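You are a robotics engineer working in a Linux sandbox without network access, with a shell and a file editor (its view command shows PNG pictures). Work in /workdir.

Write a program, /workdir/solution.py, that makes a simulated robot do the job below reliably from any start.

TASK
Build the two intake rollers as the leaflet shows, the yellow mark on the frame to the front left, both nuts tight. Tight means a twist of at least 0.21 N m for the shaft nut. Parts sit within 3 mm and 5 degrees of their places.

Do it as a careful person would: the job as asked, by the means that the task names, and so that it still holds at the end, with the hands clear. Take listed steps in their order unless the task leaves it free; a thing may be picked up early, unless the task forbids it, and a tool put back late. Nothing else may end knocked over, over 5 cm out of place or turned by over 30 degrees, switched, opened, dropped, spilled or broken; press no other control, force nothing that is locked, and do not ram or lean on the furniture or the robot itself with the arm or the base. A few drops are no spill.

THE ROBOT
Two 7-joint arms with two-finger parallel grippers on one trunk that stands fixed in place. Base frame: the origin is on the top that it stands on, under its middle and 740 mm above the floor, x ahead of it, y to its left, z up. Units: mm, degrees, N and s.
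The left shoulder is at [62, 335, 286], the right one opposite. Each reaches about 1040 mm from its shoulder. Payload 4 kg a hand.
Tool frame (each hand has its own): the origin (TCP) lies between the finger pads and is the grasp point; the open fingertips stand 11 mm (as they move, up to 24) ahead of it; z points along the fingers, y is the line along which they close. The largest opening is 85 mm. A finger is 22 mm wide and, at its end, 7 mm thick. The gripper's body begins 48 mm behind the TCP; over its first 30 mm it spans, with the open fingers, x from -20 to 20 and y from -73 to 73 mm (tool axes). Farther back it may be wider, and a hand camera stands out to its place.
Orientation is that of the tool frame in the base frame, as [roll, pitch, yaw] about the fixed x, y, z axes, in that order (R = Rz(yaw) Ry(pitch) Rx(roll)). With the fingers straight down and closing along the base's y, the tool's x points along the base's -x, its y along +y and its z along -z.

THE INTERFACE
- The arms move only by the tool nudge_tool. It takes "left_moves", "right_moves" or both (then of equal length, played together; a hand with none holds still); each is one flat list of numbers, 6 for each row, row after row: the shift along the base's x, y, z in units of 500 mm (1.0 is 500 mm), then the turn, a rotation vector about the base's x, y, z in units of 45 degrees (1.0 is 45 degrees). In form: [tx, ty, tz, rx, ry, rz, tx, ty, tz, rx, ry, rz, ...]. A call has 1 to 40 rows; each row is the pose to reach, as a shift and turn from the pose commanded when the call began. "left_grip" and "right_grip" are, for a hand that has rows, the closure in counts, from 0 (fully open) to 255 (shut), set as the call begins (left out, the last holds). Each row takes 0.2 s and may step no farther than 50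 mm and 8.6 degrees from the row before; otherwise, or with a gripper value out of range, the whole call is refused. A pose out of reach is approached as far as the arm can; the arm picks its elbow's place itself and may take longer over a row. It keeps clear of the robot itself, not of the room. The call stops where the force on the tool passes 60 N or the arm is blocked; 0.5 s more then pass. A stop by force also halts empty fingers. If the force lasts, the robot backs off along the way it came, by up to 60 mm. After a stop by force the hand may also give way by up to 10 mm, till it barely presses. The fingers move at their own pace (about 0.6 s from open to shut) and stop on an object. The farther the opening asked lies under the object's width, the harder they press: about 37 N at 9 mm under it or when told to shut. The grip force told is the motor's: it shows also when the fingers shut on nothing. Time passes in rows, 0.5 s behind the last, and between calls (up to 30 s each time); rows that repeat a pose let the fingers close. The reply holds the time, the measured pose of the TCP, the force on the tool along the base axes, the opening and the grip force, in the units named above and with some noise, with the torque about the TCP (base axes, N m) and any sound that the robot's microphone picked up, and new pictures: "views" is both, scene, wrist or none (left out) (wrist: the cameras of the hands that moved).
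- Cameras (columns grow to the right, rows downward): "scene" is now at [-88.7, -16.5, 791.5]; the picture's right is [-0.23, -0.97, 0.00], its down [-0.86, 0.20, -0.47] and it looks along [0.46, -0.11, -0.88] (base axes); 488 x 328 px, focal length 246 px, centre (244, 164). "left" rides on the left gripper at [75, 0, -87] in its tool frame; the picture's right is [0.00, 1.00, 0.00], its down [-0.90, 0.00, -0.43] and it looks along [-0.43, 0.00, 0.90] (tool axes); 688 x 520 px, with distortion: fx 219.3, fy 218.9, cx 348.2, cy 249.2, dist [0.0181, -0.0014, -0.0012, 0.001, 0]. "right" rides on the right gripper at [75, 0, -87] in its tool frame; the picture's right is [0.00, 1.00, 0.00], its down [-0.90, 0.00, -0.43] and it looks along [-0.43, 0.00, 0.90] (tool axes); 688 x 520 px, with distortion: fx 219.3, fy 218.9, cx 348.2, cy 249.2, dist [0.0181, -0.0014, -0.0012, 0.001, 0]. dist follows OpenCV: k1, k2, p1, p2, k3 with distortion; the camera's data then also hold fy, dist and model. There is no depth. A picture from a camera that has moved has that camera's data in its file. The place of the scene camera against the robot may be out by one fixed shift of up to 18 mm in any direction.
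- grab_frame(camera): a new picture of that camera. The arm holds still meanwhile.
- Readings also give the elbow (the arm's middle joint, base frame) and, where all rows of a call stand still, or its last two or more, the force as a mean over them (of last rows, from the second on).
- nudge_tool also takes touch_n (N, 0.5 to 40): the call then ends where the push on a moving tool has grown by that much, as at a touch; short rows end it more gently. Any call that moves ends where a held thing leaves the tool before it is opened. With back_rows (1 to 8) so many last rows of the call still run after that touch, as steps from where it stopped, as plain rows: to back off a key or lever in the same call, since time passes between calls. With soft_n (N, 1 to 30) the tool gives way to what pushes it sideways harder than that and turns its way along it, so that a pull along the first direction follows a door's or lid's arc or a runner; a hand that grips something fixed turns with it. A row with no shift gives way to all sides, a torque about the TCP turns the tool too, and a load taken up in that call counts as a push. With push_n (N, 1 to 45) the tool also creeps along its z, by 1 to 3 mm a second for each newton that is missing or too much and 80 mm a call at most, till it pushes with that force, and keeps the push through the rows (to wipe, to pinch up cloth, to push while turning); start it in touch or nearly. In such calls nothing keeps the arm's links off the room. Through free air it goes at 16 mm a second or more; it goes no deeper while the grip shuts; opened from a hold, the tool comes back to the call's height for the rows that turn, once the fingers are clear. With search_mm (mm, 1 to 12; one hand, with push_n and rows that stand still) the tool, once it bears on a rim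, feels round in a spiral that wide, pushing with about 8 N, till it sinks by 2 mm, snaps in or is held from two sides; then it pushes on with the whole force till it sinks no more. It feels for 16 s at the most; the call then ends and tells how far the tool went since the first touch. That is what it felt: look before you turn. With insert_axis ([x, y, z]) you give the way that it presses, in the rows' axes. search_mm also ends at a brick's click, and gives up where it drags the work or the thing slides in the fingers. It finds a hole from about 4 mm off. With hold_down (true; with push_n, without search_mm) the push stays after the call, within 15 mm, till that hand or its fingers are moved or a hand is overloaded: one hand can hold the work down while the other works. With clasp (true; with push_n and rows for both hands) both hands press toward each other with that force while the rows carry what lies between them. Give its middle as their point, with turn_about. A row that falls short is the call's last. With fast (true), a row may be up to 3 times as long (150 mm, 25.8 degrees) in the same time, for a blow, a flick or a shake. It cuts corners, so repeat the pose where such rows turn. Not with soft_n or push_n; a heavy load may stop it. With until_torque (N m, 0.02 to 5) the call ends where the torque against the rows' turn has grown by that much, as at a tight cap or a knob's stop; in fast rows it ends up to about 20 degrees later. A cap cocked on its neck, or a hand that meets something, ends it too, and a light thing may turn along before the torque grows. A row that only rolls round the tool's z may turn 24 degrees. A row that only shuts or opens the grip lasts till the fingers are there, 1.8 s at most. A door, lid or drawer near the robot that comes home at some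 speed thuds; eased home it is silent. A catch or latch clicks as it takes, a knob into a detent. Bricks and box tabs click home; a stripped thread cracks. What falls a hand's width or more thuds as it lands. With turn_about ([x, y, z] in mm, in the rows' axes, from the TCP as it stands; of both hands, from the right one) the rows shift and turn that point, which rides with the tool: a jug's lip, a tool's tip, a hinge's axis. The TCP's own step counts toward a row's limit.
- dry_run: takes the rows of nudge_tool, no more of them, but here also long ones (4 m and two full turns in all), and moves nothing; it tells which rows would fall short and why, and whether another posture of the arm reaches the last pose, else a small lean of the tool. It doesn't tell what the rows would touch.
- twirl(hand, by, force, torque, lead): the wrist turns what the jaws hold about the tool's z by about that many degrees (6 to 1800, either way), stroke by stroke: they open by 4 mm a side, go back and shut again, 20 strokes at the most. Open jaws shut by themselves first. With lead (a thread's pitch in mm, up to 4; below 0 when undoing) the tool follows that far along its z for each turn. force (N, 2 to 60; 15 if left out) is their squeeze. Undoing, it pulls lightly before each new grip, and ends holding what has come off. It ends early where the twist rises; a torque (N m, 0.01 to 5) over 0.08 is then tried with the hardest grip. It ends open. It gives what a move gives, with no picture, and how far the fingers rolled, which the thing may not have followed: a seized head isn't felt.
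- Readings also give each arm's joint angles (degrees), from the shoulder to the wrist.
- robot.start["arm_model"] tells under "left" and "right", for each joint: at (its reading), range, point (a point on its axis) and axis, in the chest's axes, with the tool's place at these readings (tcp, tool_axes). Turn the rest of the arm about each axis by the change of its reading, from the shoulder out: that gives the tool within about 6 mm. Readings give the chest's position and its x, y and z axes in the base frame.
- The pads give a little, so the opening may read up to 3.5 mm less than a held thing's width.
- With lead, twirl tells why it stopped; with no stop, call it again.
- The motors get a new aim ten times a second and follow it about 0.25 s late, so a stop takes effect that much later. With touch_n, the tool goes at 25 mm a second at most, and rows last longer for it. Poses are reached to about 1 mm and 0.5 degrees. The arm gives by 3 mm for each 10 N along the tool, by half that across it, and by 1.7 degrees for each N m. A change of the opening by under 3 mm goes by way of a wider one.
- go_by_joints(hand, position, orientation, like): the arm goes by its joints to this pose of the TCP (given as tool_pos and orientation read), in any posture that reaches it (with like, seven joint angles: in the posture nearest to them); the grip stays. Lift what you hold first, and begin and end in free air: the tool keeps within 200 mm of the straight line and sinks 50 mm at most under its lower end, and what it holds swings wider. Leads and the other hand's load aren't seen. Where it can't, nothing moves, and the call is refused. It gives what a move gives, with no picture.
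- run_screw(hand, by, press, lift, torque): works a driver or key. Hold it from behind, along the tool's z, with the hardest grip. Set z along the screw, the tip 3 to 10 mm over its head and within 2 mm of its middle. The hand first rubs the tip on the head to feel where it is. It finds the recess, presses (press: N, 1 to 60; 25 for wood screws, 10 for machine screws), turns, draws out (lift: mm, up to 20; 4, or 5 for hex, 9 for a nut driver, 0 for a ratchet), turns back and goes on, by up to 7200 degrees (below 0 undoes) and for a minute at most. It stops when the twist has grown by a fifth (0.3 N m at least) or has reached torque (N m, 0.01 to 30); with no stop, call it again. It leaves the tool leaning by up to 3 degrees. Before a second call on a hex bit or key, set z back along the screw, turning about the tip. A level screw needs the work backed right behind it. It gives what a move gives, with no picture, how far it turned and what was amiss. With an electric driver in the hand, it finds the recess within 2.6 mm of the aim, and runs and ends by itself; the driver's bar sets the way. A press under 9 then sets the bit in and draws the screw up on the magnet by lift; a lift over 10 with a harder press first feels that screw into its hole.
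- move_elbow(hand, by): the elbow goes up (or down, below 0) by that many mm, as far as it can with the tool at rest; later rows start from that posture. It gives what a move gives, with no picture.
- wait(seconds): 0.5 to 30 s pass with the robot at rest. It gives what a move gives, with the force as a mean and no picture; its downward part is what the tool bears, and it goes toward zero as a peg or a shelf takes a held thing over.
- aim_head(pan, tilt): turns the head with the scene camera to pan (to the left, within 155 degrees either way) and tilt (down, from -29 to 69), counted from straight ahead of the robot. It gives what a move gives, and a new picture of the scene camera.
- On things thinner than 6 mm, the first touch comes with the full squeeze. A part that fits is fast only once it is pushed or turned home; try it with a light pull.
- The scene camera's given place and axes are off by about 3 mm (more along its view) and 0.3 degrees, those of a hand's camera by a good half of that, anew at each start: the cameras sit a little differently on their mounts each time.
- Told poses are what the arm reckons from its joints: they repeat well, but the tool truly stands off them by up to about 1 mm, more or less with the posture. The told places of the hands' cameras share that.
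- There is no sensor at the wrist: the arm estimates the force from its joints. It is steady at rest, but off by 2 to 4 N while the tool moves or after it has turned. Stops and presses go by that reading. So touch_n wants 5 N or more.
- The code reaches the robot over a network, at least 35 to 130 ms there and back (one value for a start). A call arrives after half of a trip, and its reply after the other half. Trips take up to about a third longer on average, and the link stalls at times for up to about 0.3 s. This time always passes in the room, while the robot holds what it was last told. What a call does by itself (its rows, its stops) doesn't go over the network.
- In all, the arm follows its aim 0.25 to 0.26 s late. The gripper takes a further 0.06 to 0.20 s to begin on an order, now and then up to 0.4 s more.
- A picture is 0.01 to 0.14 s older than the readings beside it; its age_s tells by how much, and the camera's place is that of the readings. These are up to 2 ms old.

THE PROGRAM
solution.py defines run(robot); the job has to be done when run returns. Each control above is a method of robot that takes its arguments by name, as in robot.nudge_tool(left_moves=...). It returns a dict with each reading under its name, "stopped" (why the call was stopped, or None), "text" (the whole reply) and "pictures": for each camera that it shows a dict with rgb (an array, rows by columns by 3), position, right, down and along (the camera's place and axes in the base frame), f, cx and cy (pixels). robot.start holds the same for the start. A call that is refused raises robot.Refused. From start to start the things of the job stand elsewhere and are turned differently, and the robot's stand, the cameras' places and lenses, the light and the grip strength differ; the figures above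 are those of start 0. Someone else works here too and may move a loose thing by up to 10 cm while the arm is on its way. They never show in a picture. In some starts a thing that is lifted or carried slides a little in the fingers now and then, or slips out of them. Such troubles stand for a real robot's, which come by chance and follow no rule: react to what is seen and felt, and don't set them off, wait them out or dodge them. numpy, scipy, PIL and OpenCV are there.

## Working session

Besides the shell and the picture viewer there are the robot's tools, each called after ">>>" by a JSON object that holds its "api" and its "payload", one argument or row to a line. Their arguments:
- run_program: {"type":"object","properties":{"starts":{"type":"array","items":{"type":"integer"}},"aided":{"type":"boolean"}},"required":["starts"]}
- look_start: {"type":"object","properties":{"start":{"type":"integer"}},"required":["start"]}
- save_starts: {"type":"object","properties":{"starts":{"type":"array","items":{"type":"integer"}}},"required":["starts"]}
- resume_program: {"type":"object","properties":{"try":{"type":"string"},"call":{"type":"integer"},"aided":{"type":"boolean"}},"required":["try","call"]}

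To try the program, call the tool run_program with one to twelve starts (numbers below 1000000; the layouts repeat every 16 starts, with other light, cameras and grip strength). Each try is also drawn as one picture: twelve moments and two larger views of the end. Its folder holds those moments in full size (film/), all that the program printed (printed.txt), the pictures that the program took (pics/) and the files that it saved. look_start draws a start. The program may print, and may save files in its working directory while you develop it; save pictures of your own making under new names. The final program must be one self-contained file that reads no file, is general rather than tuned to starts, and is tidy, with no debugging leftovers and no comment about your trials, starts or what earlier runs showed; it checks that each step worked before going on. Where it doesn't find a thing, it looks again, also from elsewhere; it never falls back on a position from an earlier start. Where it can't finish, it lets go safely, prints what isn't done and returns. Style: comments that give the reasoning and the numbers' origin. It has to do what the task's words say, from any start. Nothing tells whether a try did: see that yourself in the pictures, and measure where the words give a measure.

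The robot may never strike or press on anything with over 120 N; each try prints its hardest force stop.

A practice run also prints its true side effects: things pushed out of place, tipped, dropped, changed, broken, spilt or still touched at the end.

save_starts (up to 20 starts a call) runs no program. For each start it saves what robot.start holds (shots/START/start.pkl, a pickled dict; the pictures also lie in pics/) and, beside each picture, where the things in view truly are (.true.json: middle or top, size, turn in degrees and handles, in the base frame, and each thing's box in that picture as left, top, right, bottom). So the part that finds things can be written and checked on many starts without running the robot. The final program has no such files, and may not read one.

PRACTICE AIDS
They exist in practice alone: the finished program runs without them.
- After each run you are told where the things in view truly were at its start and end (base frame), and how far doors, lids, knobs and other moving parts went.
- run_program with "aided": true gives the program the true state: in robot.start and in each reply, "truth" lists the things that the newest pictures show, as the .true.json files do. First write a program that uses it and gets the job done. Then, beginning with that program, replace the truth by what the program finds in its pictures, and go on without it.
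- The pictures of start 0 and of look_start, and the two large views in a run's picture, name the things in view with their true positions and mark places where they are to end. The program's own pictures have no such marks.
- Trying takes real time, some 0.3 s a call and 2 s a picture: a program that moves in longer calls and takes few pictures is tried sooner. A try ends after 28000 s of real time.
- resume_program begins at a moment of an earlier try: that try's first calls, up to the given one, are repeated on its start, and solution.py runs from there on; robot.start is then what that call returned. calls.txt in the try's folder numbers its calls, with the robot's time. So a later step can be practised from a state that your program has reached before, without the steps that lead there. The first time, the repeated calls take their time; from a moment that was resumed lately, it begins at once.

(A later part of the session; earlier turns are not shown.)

```bash
cd /workdir && cat src/e_bench.py src/f_arm.py
```

```text
# ---------------------------------------------------------------------------------------------------------------------
# The model of the table, and finding the loose parts on it
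# ---------------------------------------------------------------------------------------------------------------------

SIGHTING = 0.42         # least score of a part; real ones mostly get 0.6 to 0.95, edges and shadows 0.2 to 0.4


def box_distance(points, half, top, middle=(0, 0)):
    """Distance to an upright block that stands on the table; below zero inside."""
    beyond = np.c_[np.abs(points[:, :2] - middle) - half, points[:, 2] - top]
    return np.linalg.norm(np.maximum(beyond, 0), axis=1) + np.minimum(beyond.max(1), 0)


def post_distance(points, radius, top, middle=(0, 0), bottom=-100.0):
    out = np.linalg.norm(points[:, :2] - middle, axis=1) - radius
    over = np.maximum(points[:, 2] - top, bottom - points[:, 2])
    return np.hypot(np.maximum(out, 0), np.maximum(over, 0)) + np.minimum(np.maximum(out, over), 0)


def post_points(radius, bottom, top, middle):
    return np.vstack([circle(radius, z, 12, middle)[:, :3] for z in np.linspace(bottom, top, 4)])


class Part:
    """A loose part: its pose has z along the bore; score tells how sure the sighting is."""

    def __init__(self, kind, where, score=1.0):
        self.kind, self.pose, self.score = kind, where, score
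        self.width = None       # the opening that the fingers read while they hold it

    @property
    def place(self):
        return self.pose[:3, 3]

    def distance(self, points):
        local, half = apply(inverse(self.pose), points), HEIGHT[self.kind] / 2
        if self.kind == 'plate':
            return box_distance(np.abs(local), PLATE_HALF, half)
        return post_distance(local, RADIUS[self.kind], half, bottom=-half)


class Bench:
    """All that is known of the table: the fixed things, the loose parts and what is on the shafts."""

    def __init__(self, board, frame, leaflet):
        self.board, self.frame, self.leaflet = board, frame, leaflet
        self.parts = []
        self.stacks = ([], [])

    def stack_top(self, shaft):
        return SEAT_Z + sum(HEIGHT[kind] for kind in self.stacks[shaft])

    def shaft_place(self, shaft, z=0.0):
        return apply(self.frame, (0, SHAFT_Y[shaft], z))

    def unbuilt(self, kind):
        """How many of a kind are not on the shafts yet. The plate is on both."""
        counts = [stack.count(kind) for stack in self.stacks]
        return KIT[kind] - (max(counts) if kind == 'plate' else sum(counts))

    @property
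    def built(self):
        return sum(KIT[kind] - self.unbuilt(kind) for kind in KIT)

    def support(self, points, beyond=3.0):
        """Height of the surface under points. No flat part has its middle within 3 mm outside an edge."""
        on_board = (np.abs(apply(inverse(self.board), points)[..., :2]) < np.add(BOARD_HALF, beyond)).all(-1)
        on_frame = (np.abs(apply(inverse(self.frame), points)[..., :2]) < np.add(FRAME_HALF, beyond)).all(-1)
        return np.where(on_frame, FRAME_TOP, on_board * BOARD_TOP)

    def fixture_distance(self, points):
        """Distance to the pegs and rails on the board, and to the frame with all that is on it."""
        local = apply(inverse(self.board), points)
        found = [post_distance(local, PEG_RADIUS, PEG_TOP, peg) for peg in PEGS]
        found += [box_distance(local, RAIL_HALF, RAIL_TOP, rail) for rail in RAILS]
        local = apply(inverse(self.frame), points)
        found.append(box_distance(local, FRAME_HALF, FRAME_TOP))
        for shaft, y in enumerate(SHAFT_Y):
            found += [post_distance(local, radius, top, (0, y)) for radius, top in self.profile(shaft)]
        return np.min(found, 0)

    def leaflet_distance(self, points):
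        """Distance to the wedge that holds the leaflet and its stand, less 6 mm for how well its place is known."""
        x, y, z = apply(inverse(self.leaflet), points).T
        front = unit(np.array([SHEET_TOP, SHEET_FOOT - SHEET_HEAD]))
        beyond = np.max([front[0] * (x - SHEET_FOOT - 3) + front[1] * z, -x - STAND_HALF[0], z - SHEET_TOP], 0)
        aside = np.abs(y) - SHEET_HALF
        return np.hypot(np.maximum(beyond, 0), np.maximum(aside, 0)) + np.minimum(np.maximum(beyond, aside), 0) - 6

    def profile(self, shaft):
        """A shaft with its rings as (radius, top) of posts."""
        tops, z = {7.4: HEX_TOP, 4.0: TIP_Z}, SEAT_Z
        for kind in self.stacks[shaft]:
            z += HEIGHT[kind]
            tops[RADIUS.get(kind, PLATE_HALF[0])] = z
        return list(tops.items())

    def cover(self, view):
        """Mark in a picture what the leaflet and the rollers hide, so that their colours aren't taken for parts."""
        sheet = polygon(SHEET + np.sign(SHEET - SHEET.mean(0)) * (5, 8, 4), step=20)[:, :3]
        view.cover(apply(self.leaflet, np.vstack([sheet, SHEET, rectangle(np.add(STAND_HALF, 8), 3, 6)[:, :3]])))
        for shaft, y in enumerate(SHAFT_Y):
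            for radius, top in self.profile(shaft) + [(15.0, SEAT_Z)]:
                view.cover(apply(self.frame, post_points(radius + 3, SEAT_Z, top + 2, (0, y))))


def disc(radius):
    span = np.arange(-int(radius), int(radius) + 1)
    inside = np.hypot(span[:, None], span) <= radius
    return (inside / inside.sum()).astype(np.float32)


def colour_spots(views, bench, middle, half):
    """For each kind, the places (best first) where the views agree on a patch of its colour and size."""
    cell = 3.0
    xs, ys = (np.arange(m - h - 30, m + h + 30, cell) for m, h in zip(middle, half))
    flat = lattice(xs, ys, [0])[:, :2]
    wanted = ((np.abs(flat - middle) < half) & (np.abs(flat - TABLE) < TABLE_HALF)).all(1).reshape(len(xs), -1)
    points = apply(bench.board, lattice(xs, ys, [0])).reshape(len(xs), len(ys), 3)
    points[..., 2] = cv2.blur(bench.support(points), (5, 5))
    spots = {}
    for kind in KIT:
        # Of a white spacer only the top stands out; the others show their colour all over.
        level = points + UP * (22 if kind == 'long' else 10)
        radius = RADIUS.get(kind, 45.0) / cell
        total, weights = np.zeros(points.shape[:2]), 0.02
        for view in views:
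            seen, rgb = view.sees(level), view.colours(level)
            if not seen.any():
                continue
            like = (likeness(kind, rgb, ground_colour(kind, rgb, seen)) * seen).astype(np.float32)
            if kind == 'long':
                behind = view.position + (level - view.position) * (BOARD_TOP - view.position[2]) / (level - view.position)[..., 2:]
                like *= (np.abs(apply(inverse(bench.board), behind)[..., :2] - LABEL) > np.add(LABEL_HALF, 2)).any(-1)
            weight = ramp(cv2.blur(seen.astype(np.float32), (7, 7)), 0.5, 1.0)
            weight = weight * (400 / np.linalg.norm(level - view.position, axis=-1)) ** 4
            total += weight * (cv2.filter2D(like, -1, disc(radius)) - cv2.filter2D(like, -1, disc(2 * radius))) / 0.75
            weights = weights + weight
        score = total / weights
        peaks = (score == ndimage.maximum_filter(score, int(RADIUS.get(kind, 90.0) / cell) + 4)) & (score > 0.06) & wanted
        spots[kind] = sorted(zip(score[peaks], points[peaks] + 10 * UP), key=lambda spot: -spot[0])
    return spots


def ground_colour(kind, rgb, seen):
    """A map in 3 mm cells with the spacers rubbed out: by a median for dark ones, by an opening for light ones."""
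    if kind not in ('short', 'long'):
        return None
    nearest = ndimage.distance_transform_edt(~seen, return_distances=False, return_indices=True)
    halved = np.clip(rgb[tuple(nearest)] / 2, 1, 255).astype(np.uint8)
    if kind == 'short':
        return cv2.medianBlur(halved, 23) * 2.0
    return cv2.morphologyEx(cv2.medianBlur(halved, 13), cv2.MORPH_OPEN, np.ones((9, 9))) * 2.0


def resting(bench, kind, place, rotation):
    """Pose of a part at a place, lowered onto what is under it. A leaning part has its foot on the lower surface."""
    where = pose(place, rotation)
    corners = SHAPES[kind].corners(where)
    flat = abs(wrap(tilt_of(where), 90)) < 1
    floor = bench.support(place) if flat else bench.support(corners[corners[:, 2].argmin()], -3.0)
    return shifted(where, UP * (floor - corners[:, 2].min()))


def best_shifts(views, shape, guesses, span):
    """The guesses, each shifted level by up to span to where it matches the edges best, best first."""
    shifts = lattice(np.arange(-span, span + 0.1, 1.2), np.arange(-span, span + 0.1, 1.2), [0])
    found = []
    for where in guesses:
        score = sum(edge_match(view, where, shape.outline(view, where)[::2], shifts) for view in views)
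        found.append((score.max(), shifted(where, shifts[score.argmax()])))
    return [where for _, where in sorted(found, key=lambda item: -item[0])]


def nearest_views(views, place, count):
    """The nearest views that show a place whole, unless they are much farther off than the first. They are all of one
    camera, since the two disagree by a few mm."""
    rim = place + circle(14, 0, 8)[:, :3]
    costs = [np.linalg.norm(view.position - place) / (view.sees(rim).mean() + 0.01) ** 2 for view in views]
    near = [views[i] for i in np.argsort(costs) if costs[i] < 1.6 * min(costs)]
    return [view for view in near if view.camera == near[0].camera][:count]


class Patch:
    """A round cut-out of a picture about a place, to tell which pose of a ring explains it best."""

    def __init__(self, view, bench, kind, place):
        self.kind, self.eye = kind, view.position
        size = np.hypot(RADIUS[kind], HEIGHT[kind] / 2) + 6
        across = unit(np.cross(place - self.eye, view.axes[1]))
        a, b = np.meshgrid(*[np.linspace(-size, size, 56)] * 2)
        points = place + a[..., None] * across + b[..., None] * unit(np.cross(place - self.eye, across))
        self.rays = unit(points - self.eye)
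        self.used = (np.hypot(a, b) < size) & view.sees(points)
        self.shown = self.used[np.hypot(a, b) < size - 5].mean()
        self.colours = np.sqrt(view.colours(points)[self.used])
        self.blur = 0.9 * np.linalg.norm(place - self.eye) / view.focal[0] / (2 * size / 55)     # 0.9 px, in cells
        self.floor = self.level(float(bench.support(place)))
        self.grounds = [np.ones(a.shape)]
        for base, half, top, middle in ((bench.board, TABLE_HALF, 0, TABLE), (bench.board, BOARD_HALF, BOARD_TOP, 0),
                                        (bench.board, LABEL_HALF, BOARD_TOP, LABEL), (bench.frame, FRAME_HALF, FRAME_TOP, 0)):
            self.grounds.append((np.abs(apply(inverse(base), self.level(top))[..., :2] - middle) < half).all(-1))
        self.variance = self.unexplained(self.grounds)

    def level(self, z):
        return self.eye + self.rays * ((z - self.eye[2]) / np.minimum(self.rays[..., 2:], -0.1))

    def unexplained(self, layers):
        """What is left of the patch when each layer is given the colour that suits it best."""
        basis = cv2.GaussianBlur(np.dstack(layers).astype(np.float32), (0, 0), self.blur)[self.used].astype(float)
        tones = np.linalg.solve(basis.T @ basis + 0.1 * np.eye(len(layers)), basis.T @ self.colours)
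        return ((basis @ tones - self.colours) ** 2).sum() + 0.03 * self.colours.size + 1e-6

    def explained(self, where):
        """Share of the patch's variance that goes when a ring (face, wall, bore and shade) is drawn at a pose."""
        eye, rays = apply(inverse(where), self.eye), self.rays @ where[:3, :3]
        radius, bore, half = RADIUS[self.kind], BORE[self.kind], HEIGHT[self.kind] / 2
        steep = np.where(np.abs(rays[..., 2]) < 1e-6, 1e-6, rays[..., 2])
        enter, leave = np.sort([(side - eye[2]) / steep for side in (-half, half)], 0)
        first, last = (np.linalg.norm(eye[:2] + t[..., None] * rays[..., :2], axis=-1) for t in (enter, leave))
        a, b = (rays[..., :2] ** 2).sum(-1) + 1e-9, rays[..., :2] @ eye[:2]
        root = b * b - a * (eye[:2] @ eye[:2] - radius ** 2)
        meet = (-b - np.sqrt(np.maximum(root, 0))) / a
        wall = (root > 0) & (meet > enter) & (meet < leave)
        upward = (eye[:2] + meet[..., None] * rays[..., :2]) @ where[2, :2] / radius
        hole = first < bore
        through = hole & (last < bore)
        outside = ~wall & (first >= radius)
        shade = np.exp(-(np.linalg.norm(self.floor[..., :2] - where[:2, 3], axis=-1) / (1.4 * radius)) ** 2)
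        layers = [(first < radius) & ~hole, wall, wall * upward, hole & ~through, through, outside * shade]
        share = 1 - self.unexplained(layers + [outside * ground for ground in self.grounds]) / self.variance
        # The dark bore of a white spacer would fit as a black one, were it not for its light face.
        lit = (layers[0] * abs(where[2, 2]) + np.maximum(layers[2], 0))[self.used] ** 4 + 1e-9
        red, _, blue = (np.average(self.colours, 0, lit) / np.average(self.colours, 0, outside[self.used] + 1e-9)) ** 2
        return self.shown * share * {'short': ramp(red, 1.25, 1.0), 'long': ramp(blue, 0.9, 1.15)}.get(self.kind, 1.0)


def leans_on_something(bench, kind, where):
    """Whether the raised side of a tilted ring's lower face meets the board's edge or a fixture."""
    down = -np.sign(where[2, 2]) * HEIGHT[kind] / 2
    face = apply(where, np.vstack([circle(RADIUS[kind] * r, down, 24)[:, :3] for r in (0.2, 0.4, 0.6, 0.8, 1)]))
    raised = face[face[:, 2] > face[:, 2].min() + 5]
    board = box_distance(apply(inverse(bench.board), raised), BOARD_HALF, BOARD_TOP)
    return len(raised) > 0 and abs(min(board.min(), bench.fixture_distance(raised).min())) < 3


def locate_ring(views, bench, kind, place):
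    """Pose of a round part near a place: upright, lying on its side, or leaning on something next to it."""
    shape, views = SHAPES[kind], nearest_views(views, place, 2)
    spins = [np.eye(3)]
    if kind in WHEELS:
        spins = [rot_z(yaw) @ rot_y(flip) for yaw in range(0, 60, 6) for flip in (0, 180)]
    upright = best_shifts(views, shape, [resting(bench, kind, place, spin) for spin in spins], 9)[0]

    def tipped(angles, headings):
        rotations = [turn(rot_z(heading)[:, 1] * angle) @ upright[:3, :3] for angle in angles for heading in headings]
        return best_shifts(views, shape, [resting(bench, kind, place, rotation) for rotation in rotations], 6)

    def settled(where, freedom):
        for reach in (2, 2, 1.5, 1.5):
            where, share = fit_outline(views, resting(bench, kind, where[:3, 3], where[:3, :3]), shape.outline, freedom, (reach,))
        return where, share

    fits = [settled(where, FLAT) for where in [upright] + tipped([90], range(0, 180, 15))[:3]]
    for where in tipped([15, 30] if kind in WHEELS else [25, 45, 65], range(0, 360, 30))[:4]:
        where, share = settled(where, (1, 1, 0, 1, 1, 1))
        if abs(wrap(tilt_of(where), 90)) > 8:
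            fits.append((where, share))
    # A wheel has edges enough to be judged by them; a plain ring has not.
< truncated lines 270-272 >
...ts:
        score = np.mean([patch.explained(where) for patch in patches]) if patches else share
        if abs(wrap(tilt_of(where), 90)) > 8:       # more freedom always fits a little better
            score -= 0.01 if leans_on_something(bench, kind, where) else 0.15
        parts.append(Part(kind, where, score))
    return max(parts, key=lambda part: part.score)


def locate_plate(views, bench, place):
    """Pose of the plate, on its rails or flat on something else."""
    shape, views = SHAPES['plate'], nearest_views(views, place, 3)
    span = np.arange(-130, 130, 3.0)
    blue = mean_over(views, lattice(place[0] + span, place[1] + span, [place[2]]),
                     lambda rgb: likeness('plate', rgb, None))
    where = best_rectangle(blue, place[0] + span, place[1] + span, PLATE_HALF, 15, np.arange(-90, 90, 3))
    fits = []
    for floor in (RAIL_TOP, float(bench.support(where[:3, 3]))):
        guess = best_shifts(views, shape, [shifted(where, UP * (floor + HEIGHT['plate'] / 2))], 14)[0]
        fits.append(Part('plate', *fit_outline(views, guess, shape.outline, FLAT, (3, 2, 1.5, 1.5))))
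    rails = apply(bench.board, np.c_[RAILS, [RAIL_TOP] * 2])
    return fits[0] if fits[0].distance(rails).max() < 5 else max(fits, key=lambda part: part.score)


def locate(views, bench, kind, place):
    return locate_plate(views, bench, place) if kind == 'plate' else locate_ring(views, bench, kind, place)


def find_parts(views, bench, middle=TABLE, half=TABLE_HALF, known=()):
    """Loose parts in a stretch of the table (board axes), other than the known ones. Coloured kinds go first, as their
    shade and glare would pass for spacers."""
    found, mark = [], apply(bench.frame, (*MARK, FRAME_TOP))

    def is_new(place):
        return all(part.distance(place[None])[0] > 4 for part in [*known, *found])

    for kind, spots in colour_spots(views, bench, middle, half).items():
        count = bench.unbuilt(kind)
        spots = [spot for spot in spots if is_new(spot[1]) and (kind != 'nut' or np.hypot(*(spot[1] - mark)[:2]) > 15)]
        sightings = []
        for colour, place in spots[:count and count + (6 if kind == 'long' else 2)]:
            likely = ramp(colour, 0.0, 0.5 if kind == 'short' else 0.3)
            if likely > SIGHTING:
                sightings.append(locate(views, bench, kind, place))
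                sightings[-1].dbg = (colour, sightings[-1].score)  # DEV
                sightings[-1].score *= likely
        for part in sorted(sightings, key=lambda part: -part.score):
            if count and part.score > SIGHTING and is_new(part.place):
                found.append(part)
                count -= 1
    return found


def locate_held(view, tool, load):
    """Pose of a held part, and the share of its edges found. The pads leave it free to slide between them, to tip about
    the line on which they close and to roll about its bore."""
    shape, expected = SHAPES[load.kind], tool @ load.pose
    bore = expected[:3, 2]
    axes = np.c_[unit(np.cross(tool[:3, 1], bore)), tool[:3, 1], bore]
    if abs(bore @ tool[:3, 1]) > 0.7:       # held by its faces
        axes = tool[:3, :3]

    def outline(view, where):
        """Where the part sinks into a pad, the edge is the pad's."""
        rows = shape.outline(view, where)
        x, y, _ = np.abs(apply(inverse(tool) @ where, rows[:, :3])).T
        return rows[(x > PAD_HALF) | (y < view.opening / 2 - 1.2)]

    slides = lattice(np.arange(-12, 12.1, 0.8), [0], np.arange(-9, 9.1, 1.5))
    best = (-np.inf, expected)
    for tip, roll in product(range(-24, 25, 4), (-10, -5, 0, 5, 10) if load.kind in WHEELS else (0,)):
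        guess = pose(expected[:3, 3], turn(axes[:, 1] * tip) @ turn(bore * roll) @ expected[:3, :3])
        score = edge_match(view, guess, outline(view, guess)[::2], slides @ axes.T)
        score -= 0.004 * (np.linalg.norm(slides, axis=1) + abs(tip) / 2)        # most likely it is where it was
        if score.max() > best[0]:
            best = (score.max(), shifted(guess, axes @ slides[score.argmax()]))
    moved = fit_outline([view], best[1], outline, (1, 1, 1, 0, 1, 1), (2, 1.5, 1.2, 1.2), axes=axes)
    if load.kind != 'nut':
        return moved
    # The nut's knurled rim tells its distance to 5 mm only, so that stays as it was unless it clearly fits worse.
    unmoved = fit_outline([view], expected, outline, SLIDE, (3, 2, 1.5, 1.2), axes=axes)
    return moved if moved[1] > unmoved[1] + 0.15 else unmoved


def locate_tip(view, place):
    """The flat end of a stud near a place, or None. From plumb above it mirrors the ceiling light, so it is a bright
    disc within its dark chamfer."""
    shifts = place + lattice(np.arange(-4.5, 4.6, 0.3), np.arange(-4.5, 4.6, 0.3), [0])
    inside, outside = (view.colours(shifts[:, None] + circle(TIP_RADIUS + gap, 0, 20)[:, :3]).mean(-1) for gap in (-0.7, 0.9))
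    guess = pose(shifts[np.minimum(inside - outside, 60).mean(1).argmax()])
    where, share = fit_outline([view], guess, lambda *_: circle(TIP_RADIUS, 0, 24), SLIDE, (1.5, 1.2), np.full(3, 1 / 3))
    return where[:3, 3] if share > 0.55 else None


# ---------------------------------------------------------------------------------------------------------------------
# The arms
# ---------------------------------------------------------------------------------------------------------------------

# From the robot's arm model, without its sideways offsets of about 12 mm: good to a few degrees in each joint.
SHOULDER, UPPER_ARM, FOREARM, HAND = np.array([60.0, 330.0, 285.9]), 420.8, 314.3, 309.5
JOINT_LOW = np.array([-175, -126, -175, 12, -175, -117, -175.0])        # the elbow is kept from stretching out
JOINT_HIGH = np.array([175, 126, 175, 145, 175, 117, 175.0])
JOINT_SPEED = 23.0                          # degrees a second of go_by_joints
BASE_RADIUS, POLE, POLE_RADIUS = 47.0, (-55.0, 0.0), 45.0
CAMERA = np.array([75.0, 0.0, -87.0])       # in tool axes
PAD_HALF, WIDE_OPEN = 11.0, 85.0
OPENINGS, COUNTS = (0, 11.2, 21.5, 41.2, 52.3, 65.2, 72.5, 85), (255, 220, 190, 130, 100, 60, 40, 0)


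def lean(azimuth, angle):
    """Tool axes for fingers that point down, tipped by angle toward the azimuth, with the camera on that side."""
    return rot_z(azimuth) @ rot_y(-angle) @ np.diag([1.0, -1.0, -1.0])


def finger_tip(opening):
    """How far the fingertips stand ahead of the TCP: they swing on links of 57.15 mm, from 11 (open) to 24 (shut)."""
    return 24.8 - 57.15 + np.sqrt(57.15 ** 2 - (opening / 2 - 5.4) ** 2)


def hand_balls(opening):
    """The hand as balls in tool axes: x, y, z, radius, and how many mm of room count as one for that ball."""
    y, z = opening / 2, finger_tip(opening)
    finger = [(x, y + out, z, 0, 1) for x in (-PAD_HALF, PAD_HALF) for out in (0, 7.5)]
    finger += [(x, y + 3.8, z - back, 3.8, 1) for x in (-7.2, 0, 7.2) for back in (3.8, 10, 17, 26)]
    finger += [(x, y + out, z - back, r, 1) for x in (-4, 4) for out, back, r in ((9, 16, 7), (10, 27, 9))]
    finger += [(0, y + 15, z - 38, 14, 2), (0, y + 20, z - 50, 17, 2), (0, max(y + 15, 42), -55, 22, 3),
               (0, 46, -82, 25, 3), (0, 18, -66, 24, 3)]
    body = [(0, 0, -112, 44, 4), (84, 0, -107, 32, 2), (55, 0, -130, 28, 4)]
    body += [(0, 0, back, 48, 5) for back in (-155, -205, -255)] + [(0, 0, -HAND, 62, 5)]
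    return np.vstack([finger, np.multiply(finger, (1, -1, 1, 1, 1)), body])


def forward(side, joints):
    """Elbows, wrists and tool poses for rows of joint angles; side is 1 for the left arm, -1 for the right."""
    q = np.atleast_2d(joints) * (-side, 1, side, 1, side, 1, side)
    upper = Rotation.from_euler('ZY', q[:, :2], degrees=True)
    fore = upper * Rotation.from_euler('ZY', q[:, 2:4], degrees=True)
    hand = fore * Rotation.from_euler('ZYZ', q[:, 4:] + (0, 0, 180), degrees=True)
    elbows = SHOULDER * (1, side, 1) + upper.apply(UP * UPPER_ARM)
    wrists = elbows + fore.apply(UP * FOREARM)
    tools = np.tile(np.eye(4), (len(q), 1, 1))
    tools[:, :3, :3], tools[:, :3, 3] = hand.as_matrix(), wrists + hand.apply(UP * HAND)
    return elbows, wrists, tools


def backward(side, tools, swivel, flip):
    """Joint angles for tool poses, with the third joint at swivel and the sixth of the sign flip. A pose out of reach
    comes out with the elbow straight, which is past JOINT_LOW."""
    reach = tools[:, :3, 3] - HAND * tools[:, :3, 2] - SHOULDER * (1, side, 1)
    bend = np.arccos(np.clip(((reach ** 2).sum(1) - UPPER_ARM ** 2 - FOREARM ** 2) / (2 * UPPER_ARM * FOREARM), -1, 1))
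    wrist = np.c_[FOREARM * np.sin(bend), 0 * bend, UPPER_ARM + FOREARM * np.cos(bend)] @ rot_z(side * swivel).T
    out = (reach[:, :2] ** 2).sum(1) - wrist[:, 1] ** 2
    level = np.sqrt(np.maximum(out, 0))
    q = np.degrees(np.c_[np.arctan2(reach[:, 1], reach[:, 0]) - np.arctan2(wrist[:, 1], level),
                         np.arctan2(level, reach[:, 2]) - np.arctan2(wrist[:, 0], wrist[:, 2]),
                         np.full(len(bend), np.radians(side * swivel)), bend * (out > 0)])
    fore = Rotation.from_euler('ZY', q[:, :2], degrees=True) * Rotation.from_euler('ZY', q[:, 2:], degrees=True)
    m = fore.inv().as_matrix() @ tools[:, :3, :3]
    hand = np.c_[np.arctan2(flip * m[:, 1, 2], flip * m[:, 0, 2]), flip * np.arccos(np.clip(m[:, 2, 2], -1, 1)),
                 np.arctan2(-flip * m[:, 2, 1], flip * m[:, 2, 0])]
    return wrap(np.c_[q, np.degrees(hand)]) * (-side, 1, side, 1, side, 1, side)


def placed(balls, tools):
    """Balls given in tool axes at each of some tool poses: poses x balls x 5."""
    out = np.tile(balls, (len(tools), 1, 1))
    out[..., :3] = balls[:, :3] @ tools[:, :3, :3].transpose(0, 2, 1) + tools[:, None, :3, 3]
    return out


def link_balls(start, end, radius):
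    points = start[:, None] + (end - start)[:, None] * np.linspace(0, 1, 8)[:, None]
    return np.concatenate([points, np.broadcast_to((radius, 5), points.shape[:2] + (2,))], -1)


def arm_balls(side, joints, hand):
    """Upper arm (8 balls), forearm (8) and hand for rows of joint angles."""
    elbows, wrists, tools = forward(side, joints)
    return np.concatenate([link_balls(0 * elbows + SHOULDER * (1, side, 1), elbows, 62), link_balls(elbows, wrists, 60),
                           placed(hand, tools)], 1)


def between(start, end, count):
    """Poses on the straight way from one to another, without the first."""
    spin = turn_vector(end[:3, :3] @ start[:3, :3].T)
    step = np.r_[end[:3, 3] - start[:3, 3], spin]
    return np.array([nudged(start, step * (i + 1) / count) for i in range(count)])


class Slipped(Trouble):
    """The part is no longer in the fingers."""


class Link:
    """The robot and its newest readings."""

    def __init__(self, robot):
        self.robot, self.readings = robot, dict(robot.start)

    def call(self, control, **arguments):
        try:
            reply = getattr(self.robot, control)(**arguments)
        except self.robot.Refused as refusal:
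            raise Trouble(f'{control} was refused: {refusal}') from None
        self.readings.update(reply)
        return reply


def as_rows(steps):
    """Steps of shift (mm) and turn (degrees) in the units of nudge_tool."""
    return [float(value) for value in (np.atleast_2d(steps) / (500, 500, 500, 45, 45, 45)).ravel()]


class Arm:
    """One arm. Moves are reckoned from the measured pose, so the lag that friction leaves is made up as it goes."""

    def __init__(self, link, name):
        self.link, self.name, self.side = link, name, 1 if name == 'left' else -1
        self.offset, self.gain = np.zeros(3), np.ones(3)        # of its camera
        self.load = None                                        # the held part, its pose in tool axes

    def read(self, what):
        return np.array(self.link.readings[f'{self.name}_{what}'], float)

    @property
    def tool(self):
        return pose(self.read('tool_pos'), Rotation.from_euler('xyz', self.read('orientation'), degrees=True).as_matrix())

    @property
    def joints(self):
        return self.read('joint angles')

    @property
    def opening(self):
        return float(self.read('opening'))

    def balls(self, opening=None):
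        """The hand with its load."""
        balls = hand_balls(self.opening if opening is None else opening)
        if self.load is None:
            return balls
        rims = SHAPES[self.load.kind].corners(self.load.pose)[::2]
        return np.vstack([balls, np.c_[rims, np.zeros(len(rims)), np.ones(len(rims))]])

    def checked(self, reply):
        if self.load is not None and self.opening < self.load.width - 4:
            self.load = None
            raise Slipped('the part left the fingers')
        if 'out of reach' in reply['text']:
            raise Trouble('the arm fell short of a pose')
        return reply

    def play(self, steps, opening=None, **options):
        """Run rows. A stop that no option asked for is trouble."""
        expected = bool(options.keys() & {'touch_n', 'push_n', 'until_torque'})
        if opening is not None:
            options[f'{self.name}_grip'] = int(round(np.interp(opening, OPENINGS, COUNTS)))
        reply = self.checked(self.link.call('nudge_tool', **{f'{self.name}_moves': as_rows(steps)}, **options))
        if reply['stopped'] and not expected:
            raise Trouble(f'the arm was stopped: {reply["stopped"]}')
        return reply

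    def steps_to(self, target, pace=40.0, count=1):
        step = np.r_[target[:3, 3] - self.tool[:3, 3], turn_vector(target[:3, :3] @ self.tool[:3, :3].T)]
        count = int(np.ceil(max(count, min(38, np.linalg.norm(step[:3]) / pace), np.linalg.norm(step[3:]) / 7)))
        return step * np.arange(1, count + 1)[:, None] / count

    def move(self, target, pace=40.0, **options):
        """Go straight to a pose at pace mm a row; the last row is repeated so that the hand comes to rest."""
        steps = self.steps_to(target, pace)
        return self.play(np.vstack([steps, steps[-1]]), **options)

    def shift(self, by, pace=40.0, **options):
        return self.move(shifted(self.tool, by), pace, **options)

    def grip(self, opening):
        self.play(np.zeros((2, 6)), opening)

    def swing(self, joints):
        """Go to a posture by the joints."""
        tool = forward(self.side, joints)[2][0]
        angles = Rotation.from_matrix(tool[:3, :3]).as_euler('xyz', degrees=True)
        reply = self.checked(self.link.call('go_by_joints', hand=self.name, position=tool[:3, 3].tolist(),
                                            orientation=angles.tolist(), like=joints.tolist()))
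        if reply['stopped']:
            raise Trouble(f'the arm was stopped: {reply["stopped"]}')

    def follow(self, way):
        for stop in way:
            if stop.shape == (4, 4):
                self.move(stop)
            else:
                self.swing(stop)

    def picture(self):
        return self.link.call('grab_frame', camera=self.name)['pictures'][self.name]
```

```bash
cd /workdir && cat src/g_plan.py
```

```text
# ---------------------------------------------------------------------------------------------------------------------
# Choosing a hand, a posture and a way there
# ---------------------------------------------------------------------------------------------------------------------

TRAVEL_Z = 228.0        # TCP height at which fingers and load pass 25 mm or more over the shafts
HOVER = 60.0            # over a grasp: the fingers clear all loose parts, and the camera sees 0.8 mm a pixel


class Visit:
    """Something to do at a pose (work), reached straight from above by way of hover and top.

    cost weighs it against others, in seconds of travel. The fingers go from opening to shut there. part is the one to
    be taken; yaw is that of a held part against the frame.
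    """

    def __init__(self, work, opening, shut, cost=0.0, part=None, hover=HOVER, top=TRAVEL_Z, yaw=0.0):
        self.work, self.opening, self.shut, self.cost, self.part, self.yaw = work, opening, shut, cost, part, yaw
        self.hover = shifted(work, UP * hover)
        self.top = shifted(work, UP * max(hover, top - work[2, 3]))
        self.column = np.array([self.top, (self.top + self.hover) / 2, self.hover, shifted(work, UP * hover / 2),
                                shifted(work, UP * hover / 7), work])


class Plan:
    """A visit with the arm that makes it, its joints down the column, and where the other arm is parked meanwhile.
    The way there holds tool poses to go to straight, and postures to go to by the joints."""

    def __init__(self, arm, visit, joints, way, parked):
        self.arm, self.visit, self.joints, self.way, self.parked = arm, visit, joints, way, parked


def wrist_bent(joints):
    return np.r_[joints[:5], np.copysign(max(abs(joints[5]), 30), joints[5]), joints[6]]


class Planner:
    """Keeps the arms clear of the table's things and of each other. One arm works while the other is parked."""

    def __init__(self, bench, arms):
        self.bench, self.arms = bench, arms
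        self.last = None        # the plan last followed
        self.shunned = []       # (arm, posture) of visits that went wrong

    def other(self, arm):
        return self.arms[arm is self.arms[0]]

    def room(self, balls, but=None):
        """Least room of some balls (the last but one axis) to the ground, and to everything that stands on it."""
        flat = balls.reshape(-1, 5)
        points = flat[:, :3]
        ground = np.minimum(points[:, 2], box_distance(apply(inverse(self.bench.board), points), BOARD_HALF, BOARD_TOP))
        things = [self.bench.leaflet_distance(points), post_distance(points, POLE_RADIUS, 900, POLE)]
        things += [post_distance(points, BASE_RADIUS, SHOULDER[2], SHOULDER[:2] * (1, side)) - 4 for side in (1, -1)]
        things = np.min(things, 0)
        low = points[:, 2] - flat[:, 3] < TIP_Z + 30
        things[low] = np.minimum(things[low], self.bench.fixture_distance(points[low]))
        low = points[:, 2] - flat[:, 3] < 80
        for part in self.bench.parts:
            if part is not but:
                things[low] = np.minimum(things[low], part.distance(points[low]))
        return [((room - flat[:, 3]) / flat[:, 4]).reshape(balls.shape[:-1]).min(-1) for room in (ground, things)]

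    def hand_costs(self, visits):
        """What the nearness of things adds to each visit. Poses are known to about 1 mm."""
        costs = np.zeros(len(visits))
        for key in {(visit.opening, visit.shut, visit.part) for visit in visits}:
            group = [i for i, visit in enumerate(visits) if (visit.opening, visit.shut, visit.part) == key]
            columns = np.array([visits[i].column for i in group])
            balls = [placed(hand_balls(key[0]), columns.reshape(-1, 4, 4)).reshape(len(group), -1, 5)]
            balls += [placed(hand_balls(opening), columns[:, -1]) for opening in (key[1], (key[0] + key[1]) / 2)]
            ground, things = self.room(np.concatenate(balls, 1), key[2])
            costs[group] = 60 * np.maximum(1.8 - ground, 0) + 20 * ramp(things, 6, 1) + 60 * np.maximum(1 - things, 0)
        return costs

    def is_free(self, arm, postures, hand, other_posture, need):
        """Whether the whole arm has that much room in each posture, the other arm and itself included."""
        balls = arm_balls(arm.side, postures, hand)
        if min(room.min() for room in self.room(balls[:, 3:])) < need:
            return False
        others = arm_balls(-arm.side, other_posture, self.other(arm).balls())
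        for mine, theirs, gap in ((balls, others[:, others[0, :, 3] > 12], 12), (balls[:, 16:], balls[:, :8], 6)):
            apart = np.linalg.norm(mine[:, :, None, :3] - theirs[:, None, :, :3], axis=-1)
            if (apart - mine[:, :, None, 3] - theirs[:, None, :, 3]).min() < gap:
                return False
        return True

    def route(self, arm, start, goal, other_posture):
        """Postures that lead from start to goal, straight or over the top; None if all ways are barred."""
        def raised(joints, by):
            return np.clip(joints - np.array([0, by, 0, 0, 0, 0, 0]), JOINT_LOW + 5, JOINT_HIGH - 5)

        def straightened(joints):
            return np.r_[joints[0], min(joints[1], 15), joints[2], min(joints[3], 85), joints[4], joints[5] / 2, joints[6]]

        ways = [[]] + [[raised((start + goal) / 2, by)] for by in (12, 25)] + [[straightened((start + goal) / 2)]]
        ways += [[raised(start, by), raised(goal, by)] for by in (15, 30)] + [[straightened(start), straightened(goal)]]
        for way in ways:
            stops = [start] + [wrist_bent(joints) for joints in way] + [goal]
            lines = [np.linspace(a, b, int(np.abs(b - a).max() / 3) + 4) for a, b in zip(stops, stops[1:])]
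            path = np.vstack(lines)
            # The ends were checked as visits. In between, the simple arm model is off by some 10 mm.
            away = np.minimum(np.abs(path - start).max(1), np.abs(path - goal).max(1))
            padded = arm.balls() + (0, 0, 0, 14, 0)
            if all(not rows.any() or self.is_free(arm, path[rows], hand, other_posture, 1)
                   for rows, hand in ((away > 15, padded), ((away > 4) & (away <= 15), arm.balls()))):
                return [leg for line in lines for leg in self.legs(arm, line)]
        return None

    def legs(self, arm, line):
        """Split a line of postures till go_by_joints takes each piece as it is: it leaves a way on which the tool
        strays 200 mm from the straight line or sinks 50 mm under its ends. No piece ends with the wrist straight,
        where a pose no longer tells the posture."""
        places = forward(arm.side, line)[2][:, :3, 3]
        stray = np.linalg.norm(places - np.linspace(places[0], places[-1], len(line)), axis=1).max()
        cuts = [i for i in range(1, len(line) - 1) if abs(line[i, 5]) > 20]
        if not cuts or (stray < 160 and places[:, 2].min() > min(places[0, 2], places[-1, 2]) - 30):
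            return [line[-1]]
        cut = min(cuts, key=lambda i: abs(i - len(line) / 2))
        return self.legs(arm, line[:cut + 1]) + self.legs(arm, line[cut:])

    @staticmethod
    def rests(arm):
        """Folded high over its own side of the table or swung back, the nearer first. The wrist stays much as it is."""
        wrist = np.clip(arm.joints[4:], (-160, -55, -160), (160, 55, 160))
        swings = sorted((-50, -130), key=lambda angle: abs(angle - arm.joints[0]))
        return [wrist_bent(np.r_[angle, 15, 0, 85, wrist]) for angle in swings]

    def postures(self, arm, visits):
        """For each way to bend the arm: the joint angles down each visit's column, and what they cost."""
        columns = np.array([visit.column for visit in visits])
        for swivel, flip in product((0, -35, 35, -70, 70), (1, -1)):
            joints = backward(arm.side, columns.reshape(-1, 4, 4), swivel, flip).reshape(len(visits), -1, 7)
            margin = np.minimum(joints - JOINT_LOW, JOINT_HIGH - joints).min((1, 2))
            bent = np.abs(joints[..., 5]).min(1)        # a straight wrist is singular
            sweep = np.ptp(joints, axis=1).max(1)
            costs = 15 * ramp(margin, 25, 7) + 12 * ramp(bent, 35, 14) + sweep / 20 + abs(swivel) / 12
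            for which, posture in self.shunned:
                costs += 25 * (which is arm) * ramp(np.abs(joints[:, -1] - posture).max(1), 50, 15)
            yield joints, np.where((margin > 7) & (bent > 14) & (sweep < 80), costs, np.inf)

    def is_near(self, arm, targets, opening=None, parked=None, need=1.0):
        """Whether the tool can go straight from pose to pose with the arm bent the way it is."""
        now = arm.joints
        tools = np.vstack([between(a, b, 4 + int(np.linalg.norm((b - a)[:3, 3]) / 10))
                           for a, b in zip([arm.tool] + targets, targets)])
        path = backward(arm.side, tools, now[2], np.sign(now[5]))
        return (np.abs(path - now).max() < 70 and (np.minimum(path - JOINT_LOW, JOINT_HIGH - path) > 5).all()
                and np.abs(path[:, 5]).min() > 10
                and self.is_free(arm, path, arm.balls(opening), self.other(arm).joints if parked is None else parked, need))

    def risen(self, arm):
        """The way straight up toward the travel height as far as there is room, and the posture at its end."""
        for share in (1.0, 0.6, 0.3):
            top = shifted(arm.tool, UP * share * (TRAVEL_Z - arm.tool[2, 3]))
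            if top[2, 3] > arm.tool[2, 3] + 5 and self.is_near(arm, [top], need=-2):
                here, there = backward(arm.side, np.array([arm.tool, top]), arm.joints[2], np.sign(arm.joints[5]))
                return [top], arm.joints + wrap(there - here)
        return [], arm.joints

    def choose(self, arms, visits, onward=None):
        """The cheapest plan for one of the visits. onward gives, for each arm, the ends of the carry to the shaft."""
        costs = self.hand_costs(visits) + [visit.cost for visit in visits]
        visits, costs = [visit for visit, cost in zip(visits, costs) if cost < 250], costs[costs < 250]
        options = []
        for arm in arms if visits else []:
            if onward:
                ends, extra, azimuths = onward[arm]
                extra = extra + np.array([self.mismatch(visit, azimuths) for visit in visits])
            for joints, strain in self.postures(arm, visits):
                far = np.abs(joints[:, 2] - arm.joints).max(1)
                total = costs + strain + far / JOINT_SPEED + 8 * ramp(far, 20, 35)
                if onward:      # a long carry counts double: a part that slips on the way may be lost
                    total += (np.abs(joints[:, :1] - ends).max(2) * 2 / JOINT_SPEED + extra).min(1, initial=np.inf)
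                options += [(total[i], arm, visits[i], joints[i]) for i in np.flatnonzero(np.isfinite(total))]
        risen = {arm: self.risen(arm) for arm in arms}
        for _, arm, visit, joints in sorted(options, key=lambda option: option[0])[:400]:
            for parked in self.rests(self.other(arm)):
                if self.is_free(arm, joints, hand_balls(visit.opening)[-7:], parked, 0):
                    way = self.way_to(arm, visit, joints, parked, *risen[arm])
                    if way is not None:
                        return Plan(arm, visit, joints, way, parked)
        raise Trouble('no hand finds a clear way to it')

    def mismatch(self, visit, azimuths):
        """Cost of arriving at the shaft at each azimuth after a grip: a wheel's hexagon fits only every 60 degrees."""
        turned = yaw_of(visit.part.pose) + azimuths - yaw_of(visit.work) - yaw_of(self.bench.frame)
        return 30.0 * (visit.part.kind in WHEELS) * (np.abs(wrap(turned - 30, 60)) > 6.5)

    def way_to(self, arm, visit, joints, parked, rise, start):
        """Nothing if the hand is over the visit already; else up and across, straight if the posture changes little."""
        if np.linalg.norm((visit.hover - arm.tool)[:3, 3]) < 40 and np.abs(joints[2] - arm.joints).max() < 45:
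            if self.is_near(arm, [visit.hover], visit.opening, parked):
                return []
        change = np.abs(joints[0] - start)
        if change.max() < 45 and change[2] < 20 and self.is_near(arm, rise + [visit.top], None, parked, 3):
            return rise + [visit.top]
        legs = self.route(arm, start, joints[0], parked)
        return legs and rise + legs

    def ends(self, arm, visits):
        """(postures, costs, azimuths) of the ways in which an arm could make one of the visits."""
        costs, azimuths = self.hand_costs(visits), [yaw_of(visit.work) for visit in visits]
        ways = [(joints[:, 0], strain + costs, azimuths) for joints, strain in self.postures(arm, visits)]
        joints, costs, azimuths = (np.concatenate(column) for column in zip(*ways))
        return joints[costs < 100], costs[costs < 100], azimuths[costs < 100]

    def park(self, arm, posture):
        if np.abs(arm.joints - posture)[[1, 3]].max() < 8 and np.linalg.norm(
                arm.tool[:3, 3] - forward(arm.side, posture)[2][0, :3, 3]) < 70:
            return
        rise, start = self.risen(arm)
        legs = self.route(arm, start, posture, self.other(arm).joints)
        if legs is None:
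            raise Trouble(f'the {arm.name} arm finds no way to its rest')
        arm.follow(rise + legs)

    def travel(self, plan):
        self.last = plan
        self.park(self.other(plan.arm), plan.parked)
        log('travel', plan.arm.name, plan.visit.work[:3, 3], 'cost', plan.visit.cost, self.hand_costs([plan.visit]), [w.ndim for w in plan.way], plan.joints[0].round(), plan.joints[-1].round())  # DEV
        plan.arm.follow(plan.way)


# ---------------------------------------------------------------------------------------------------------------------
# Grips
# ---------------------------------------------------------------------------------------------------------------------

BORE_LEAN = 38.0        # the lean at which the camera stands plumb over the lowest corner of the finger pads
AZIMUTHS = np.arange(0, 360, 12.0)


def face_up(where):
    return where if where[2, 2] >= 0 else where @ pose(rotation=rot_y(180))


def width_of(kind):
    return 2 * RADIUS.get(kind, PLATE_HALF[0])


def tool_at(point, azimuth, angle, opening):
    """The tool whose fingertips have their lowest corner (their middle, if plumb) at a point."""
    axes = lean(azimuth, angle)
    return pose(point - axes @ (-PAD_HALF * np.sign(angle), 0, finger_tip(opening)), axes)


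def grips(part):
    """All the visits by which a part could be taken. Those that don't leave it ready for its shaft cost more."""
    kind, base = part.kind, face_up(part.pose)
    bottom, width = -HEIGHT[kind] / 2, width_of(kind)
    doubt = 40 * ramp(part.score, 0.7, 0.4)
    visits = []

    def add(tool, cost, across=width):
        visits.append(Visit(tool, across + 14, across, cost + doubt, part))
        visits.append(Visit(tool, across + 8, across, cost + doubt + 14, part, top=0))      # for tight corners

    if kind == 'plate':
        for azimuth, (lift, cost) in product((90, -90), ((-4, 0), (2, 8))):
            add(base @ tool_at((0, 0, bottom + lift), azimuth, 0, width), cost)
    elif tilt_of(base) < 70:
        # lift is from the part's lower face to the fingers; higher grips clear pegs and the board's edge but hold less.
        lifts = {'short': ((2.5, 0), (5, 15)), 'long': ((8, 0), (14.5, 8)), 'nut': ((3.5, 0), (6, 15))}
        for azimuth, (lift, cost) in product(AZIMUTHS - yaw_of(base), lifts.get(kind, ((3, 0), (10.5, 15)))):
            point = UP * (bottom + lift)
            for angle, extra in ((0, 0),) if kind == 'nut' else ((BORE_LEAN, 0), (15, 60), (0, 60)):
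                add(base @ tool_at(point, azimuth, angle, width), cost + extra)
    if kind != 'plate' and tilt_of(base) > 30:
        # Taken with the camera low and then leant the other way, a part on its side comes up onto its face. Where there
        # is no room for that, any grip will do to bring it out into the open, even one by its faces.
        heading = np.degrees(np.arctan2(base[1, 2], base[0, 2]))
        for quarter, angle in product((0, 180, 90, 270) if tilt_of(base) > 70 else (0, 180), (-22, -10, 0, 20, 40)):
            across, ahead = HEIGHT[kind] if quarter % 180 else width, rot_z(heading + quarter)[:, 0]
            for aside, under in product((0, -5, 5), (8.5, 5.5)):
                tool = tool_at(part.place - under * UP + ahead * (aside - 7 * np.sign(angle)), heading + quarter, angle, across)
                tilt = min(release_tilts(inverse(tool) @ part.pose).values())
                add(tool, (55 + tilt / 2 if tilt < falls_upright(kind) else 110) + abs(aside) + 2 * (8.5 - under), across)
    return visits


def release_tilts(held):
    """For each lean at which the hand can work at the board, how far a held part's bore is then from plumb."""
    return {angle: tilt_of(face_up(pose(rotation=lean(0, angle)) @ held)) for angle in range(-10, 63, 6)}


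def falls_upright(kind):
    """A ring let go at a tilt falls onto its face while its middle is over that; 20 degrees are kept in hand."""
    return np.degrees(np.arctan2(width_of(kind), HEIGHT[kind])) - 20
```

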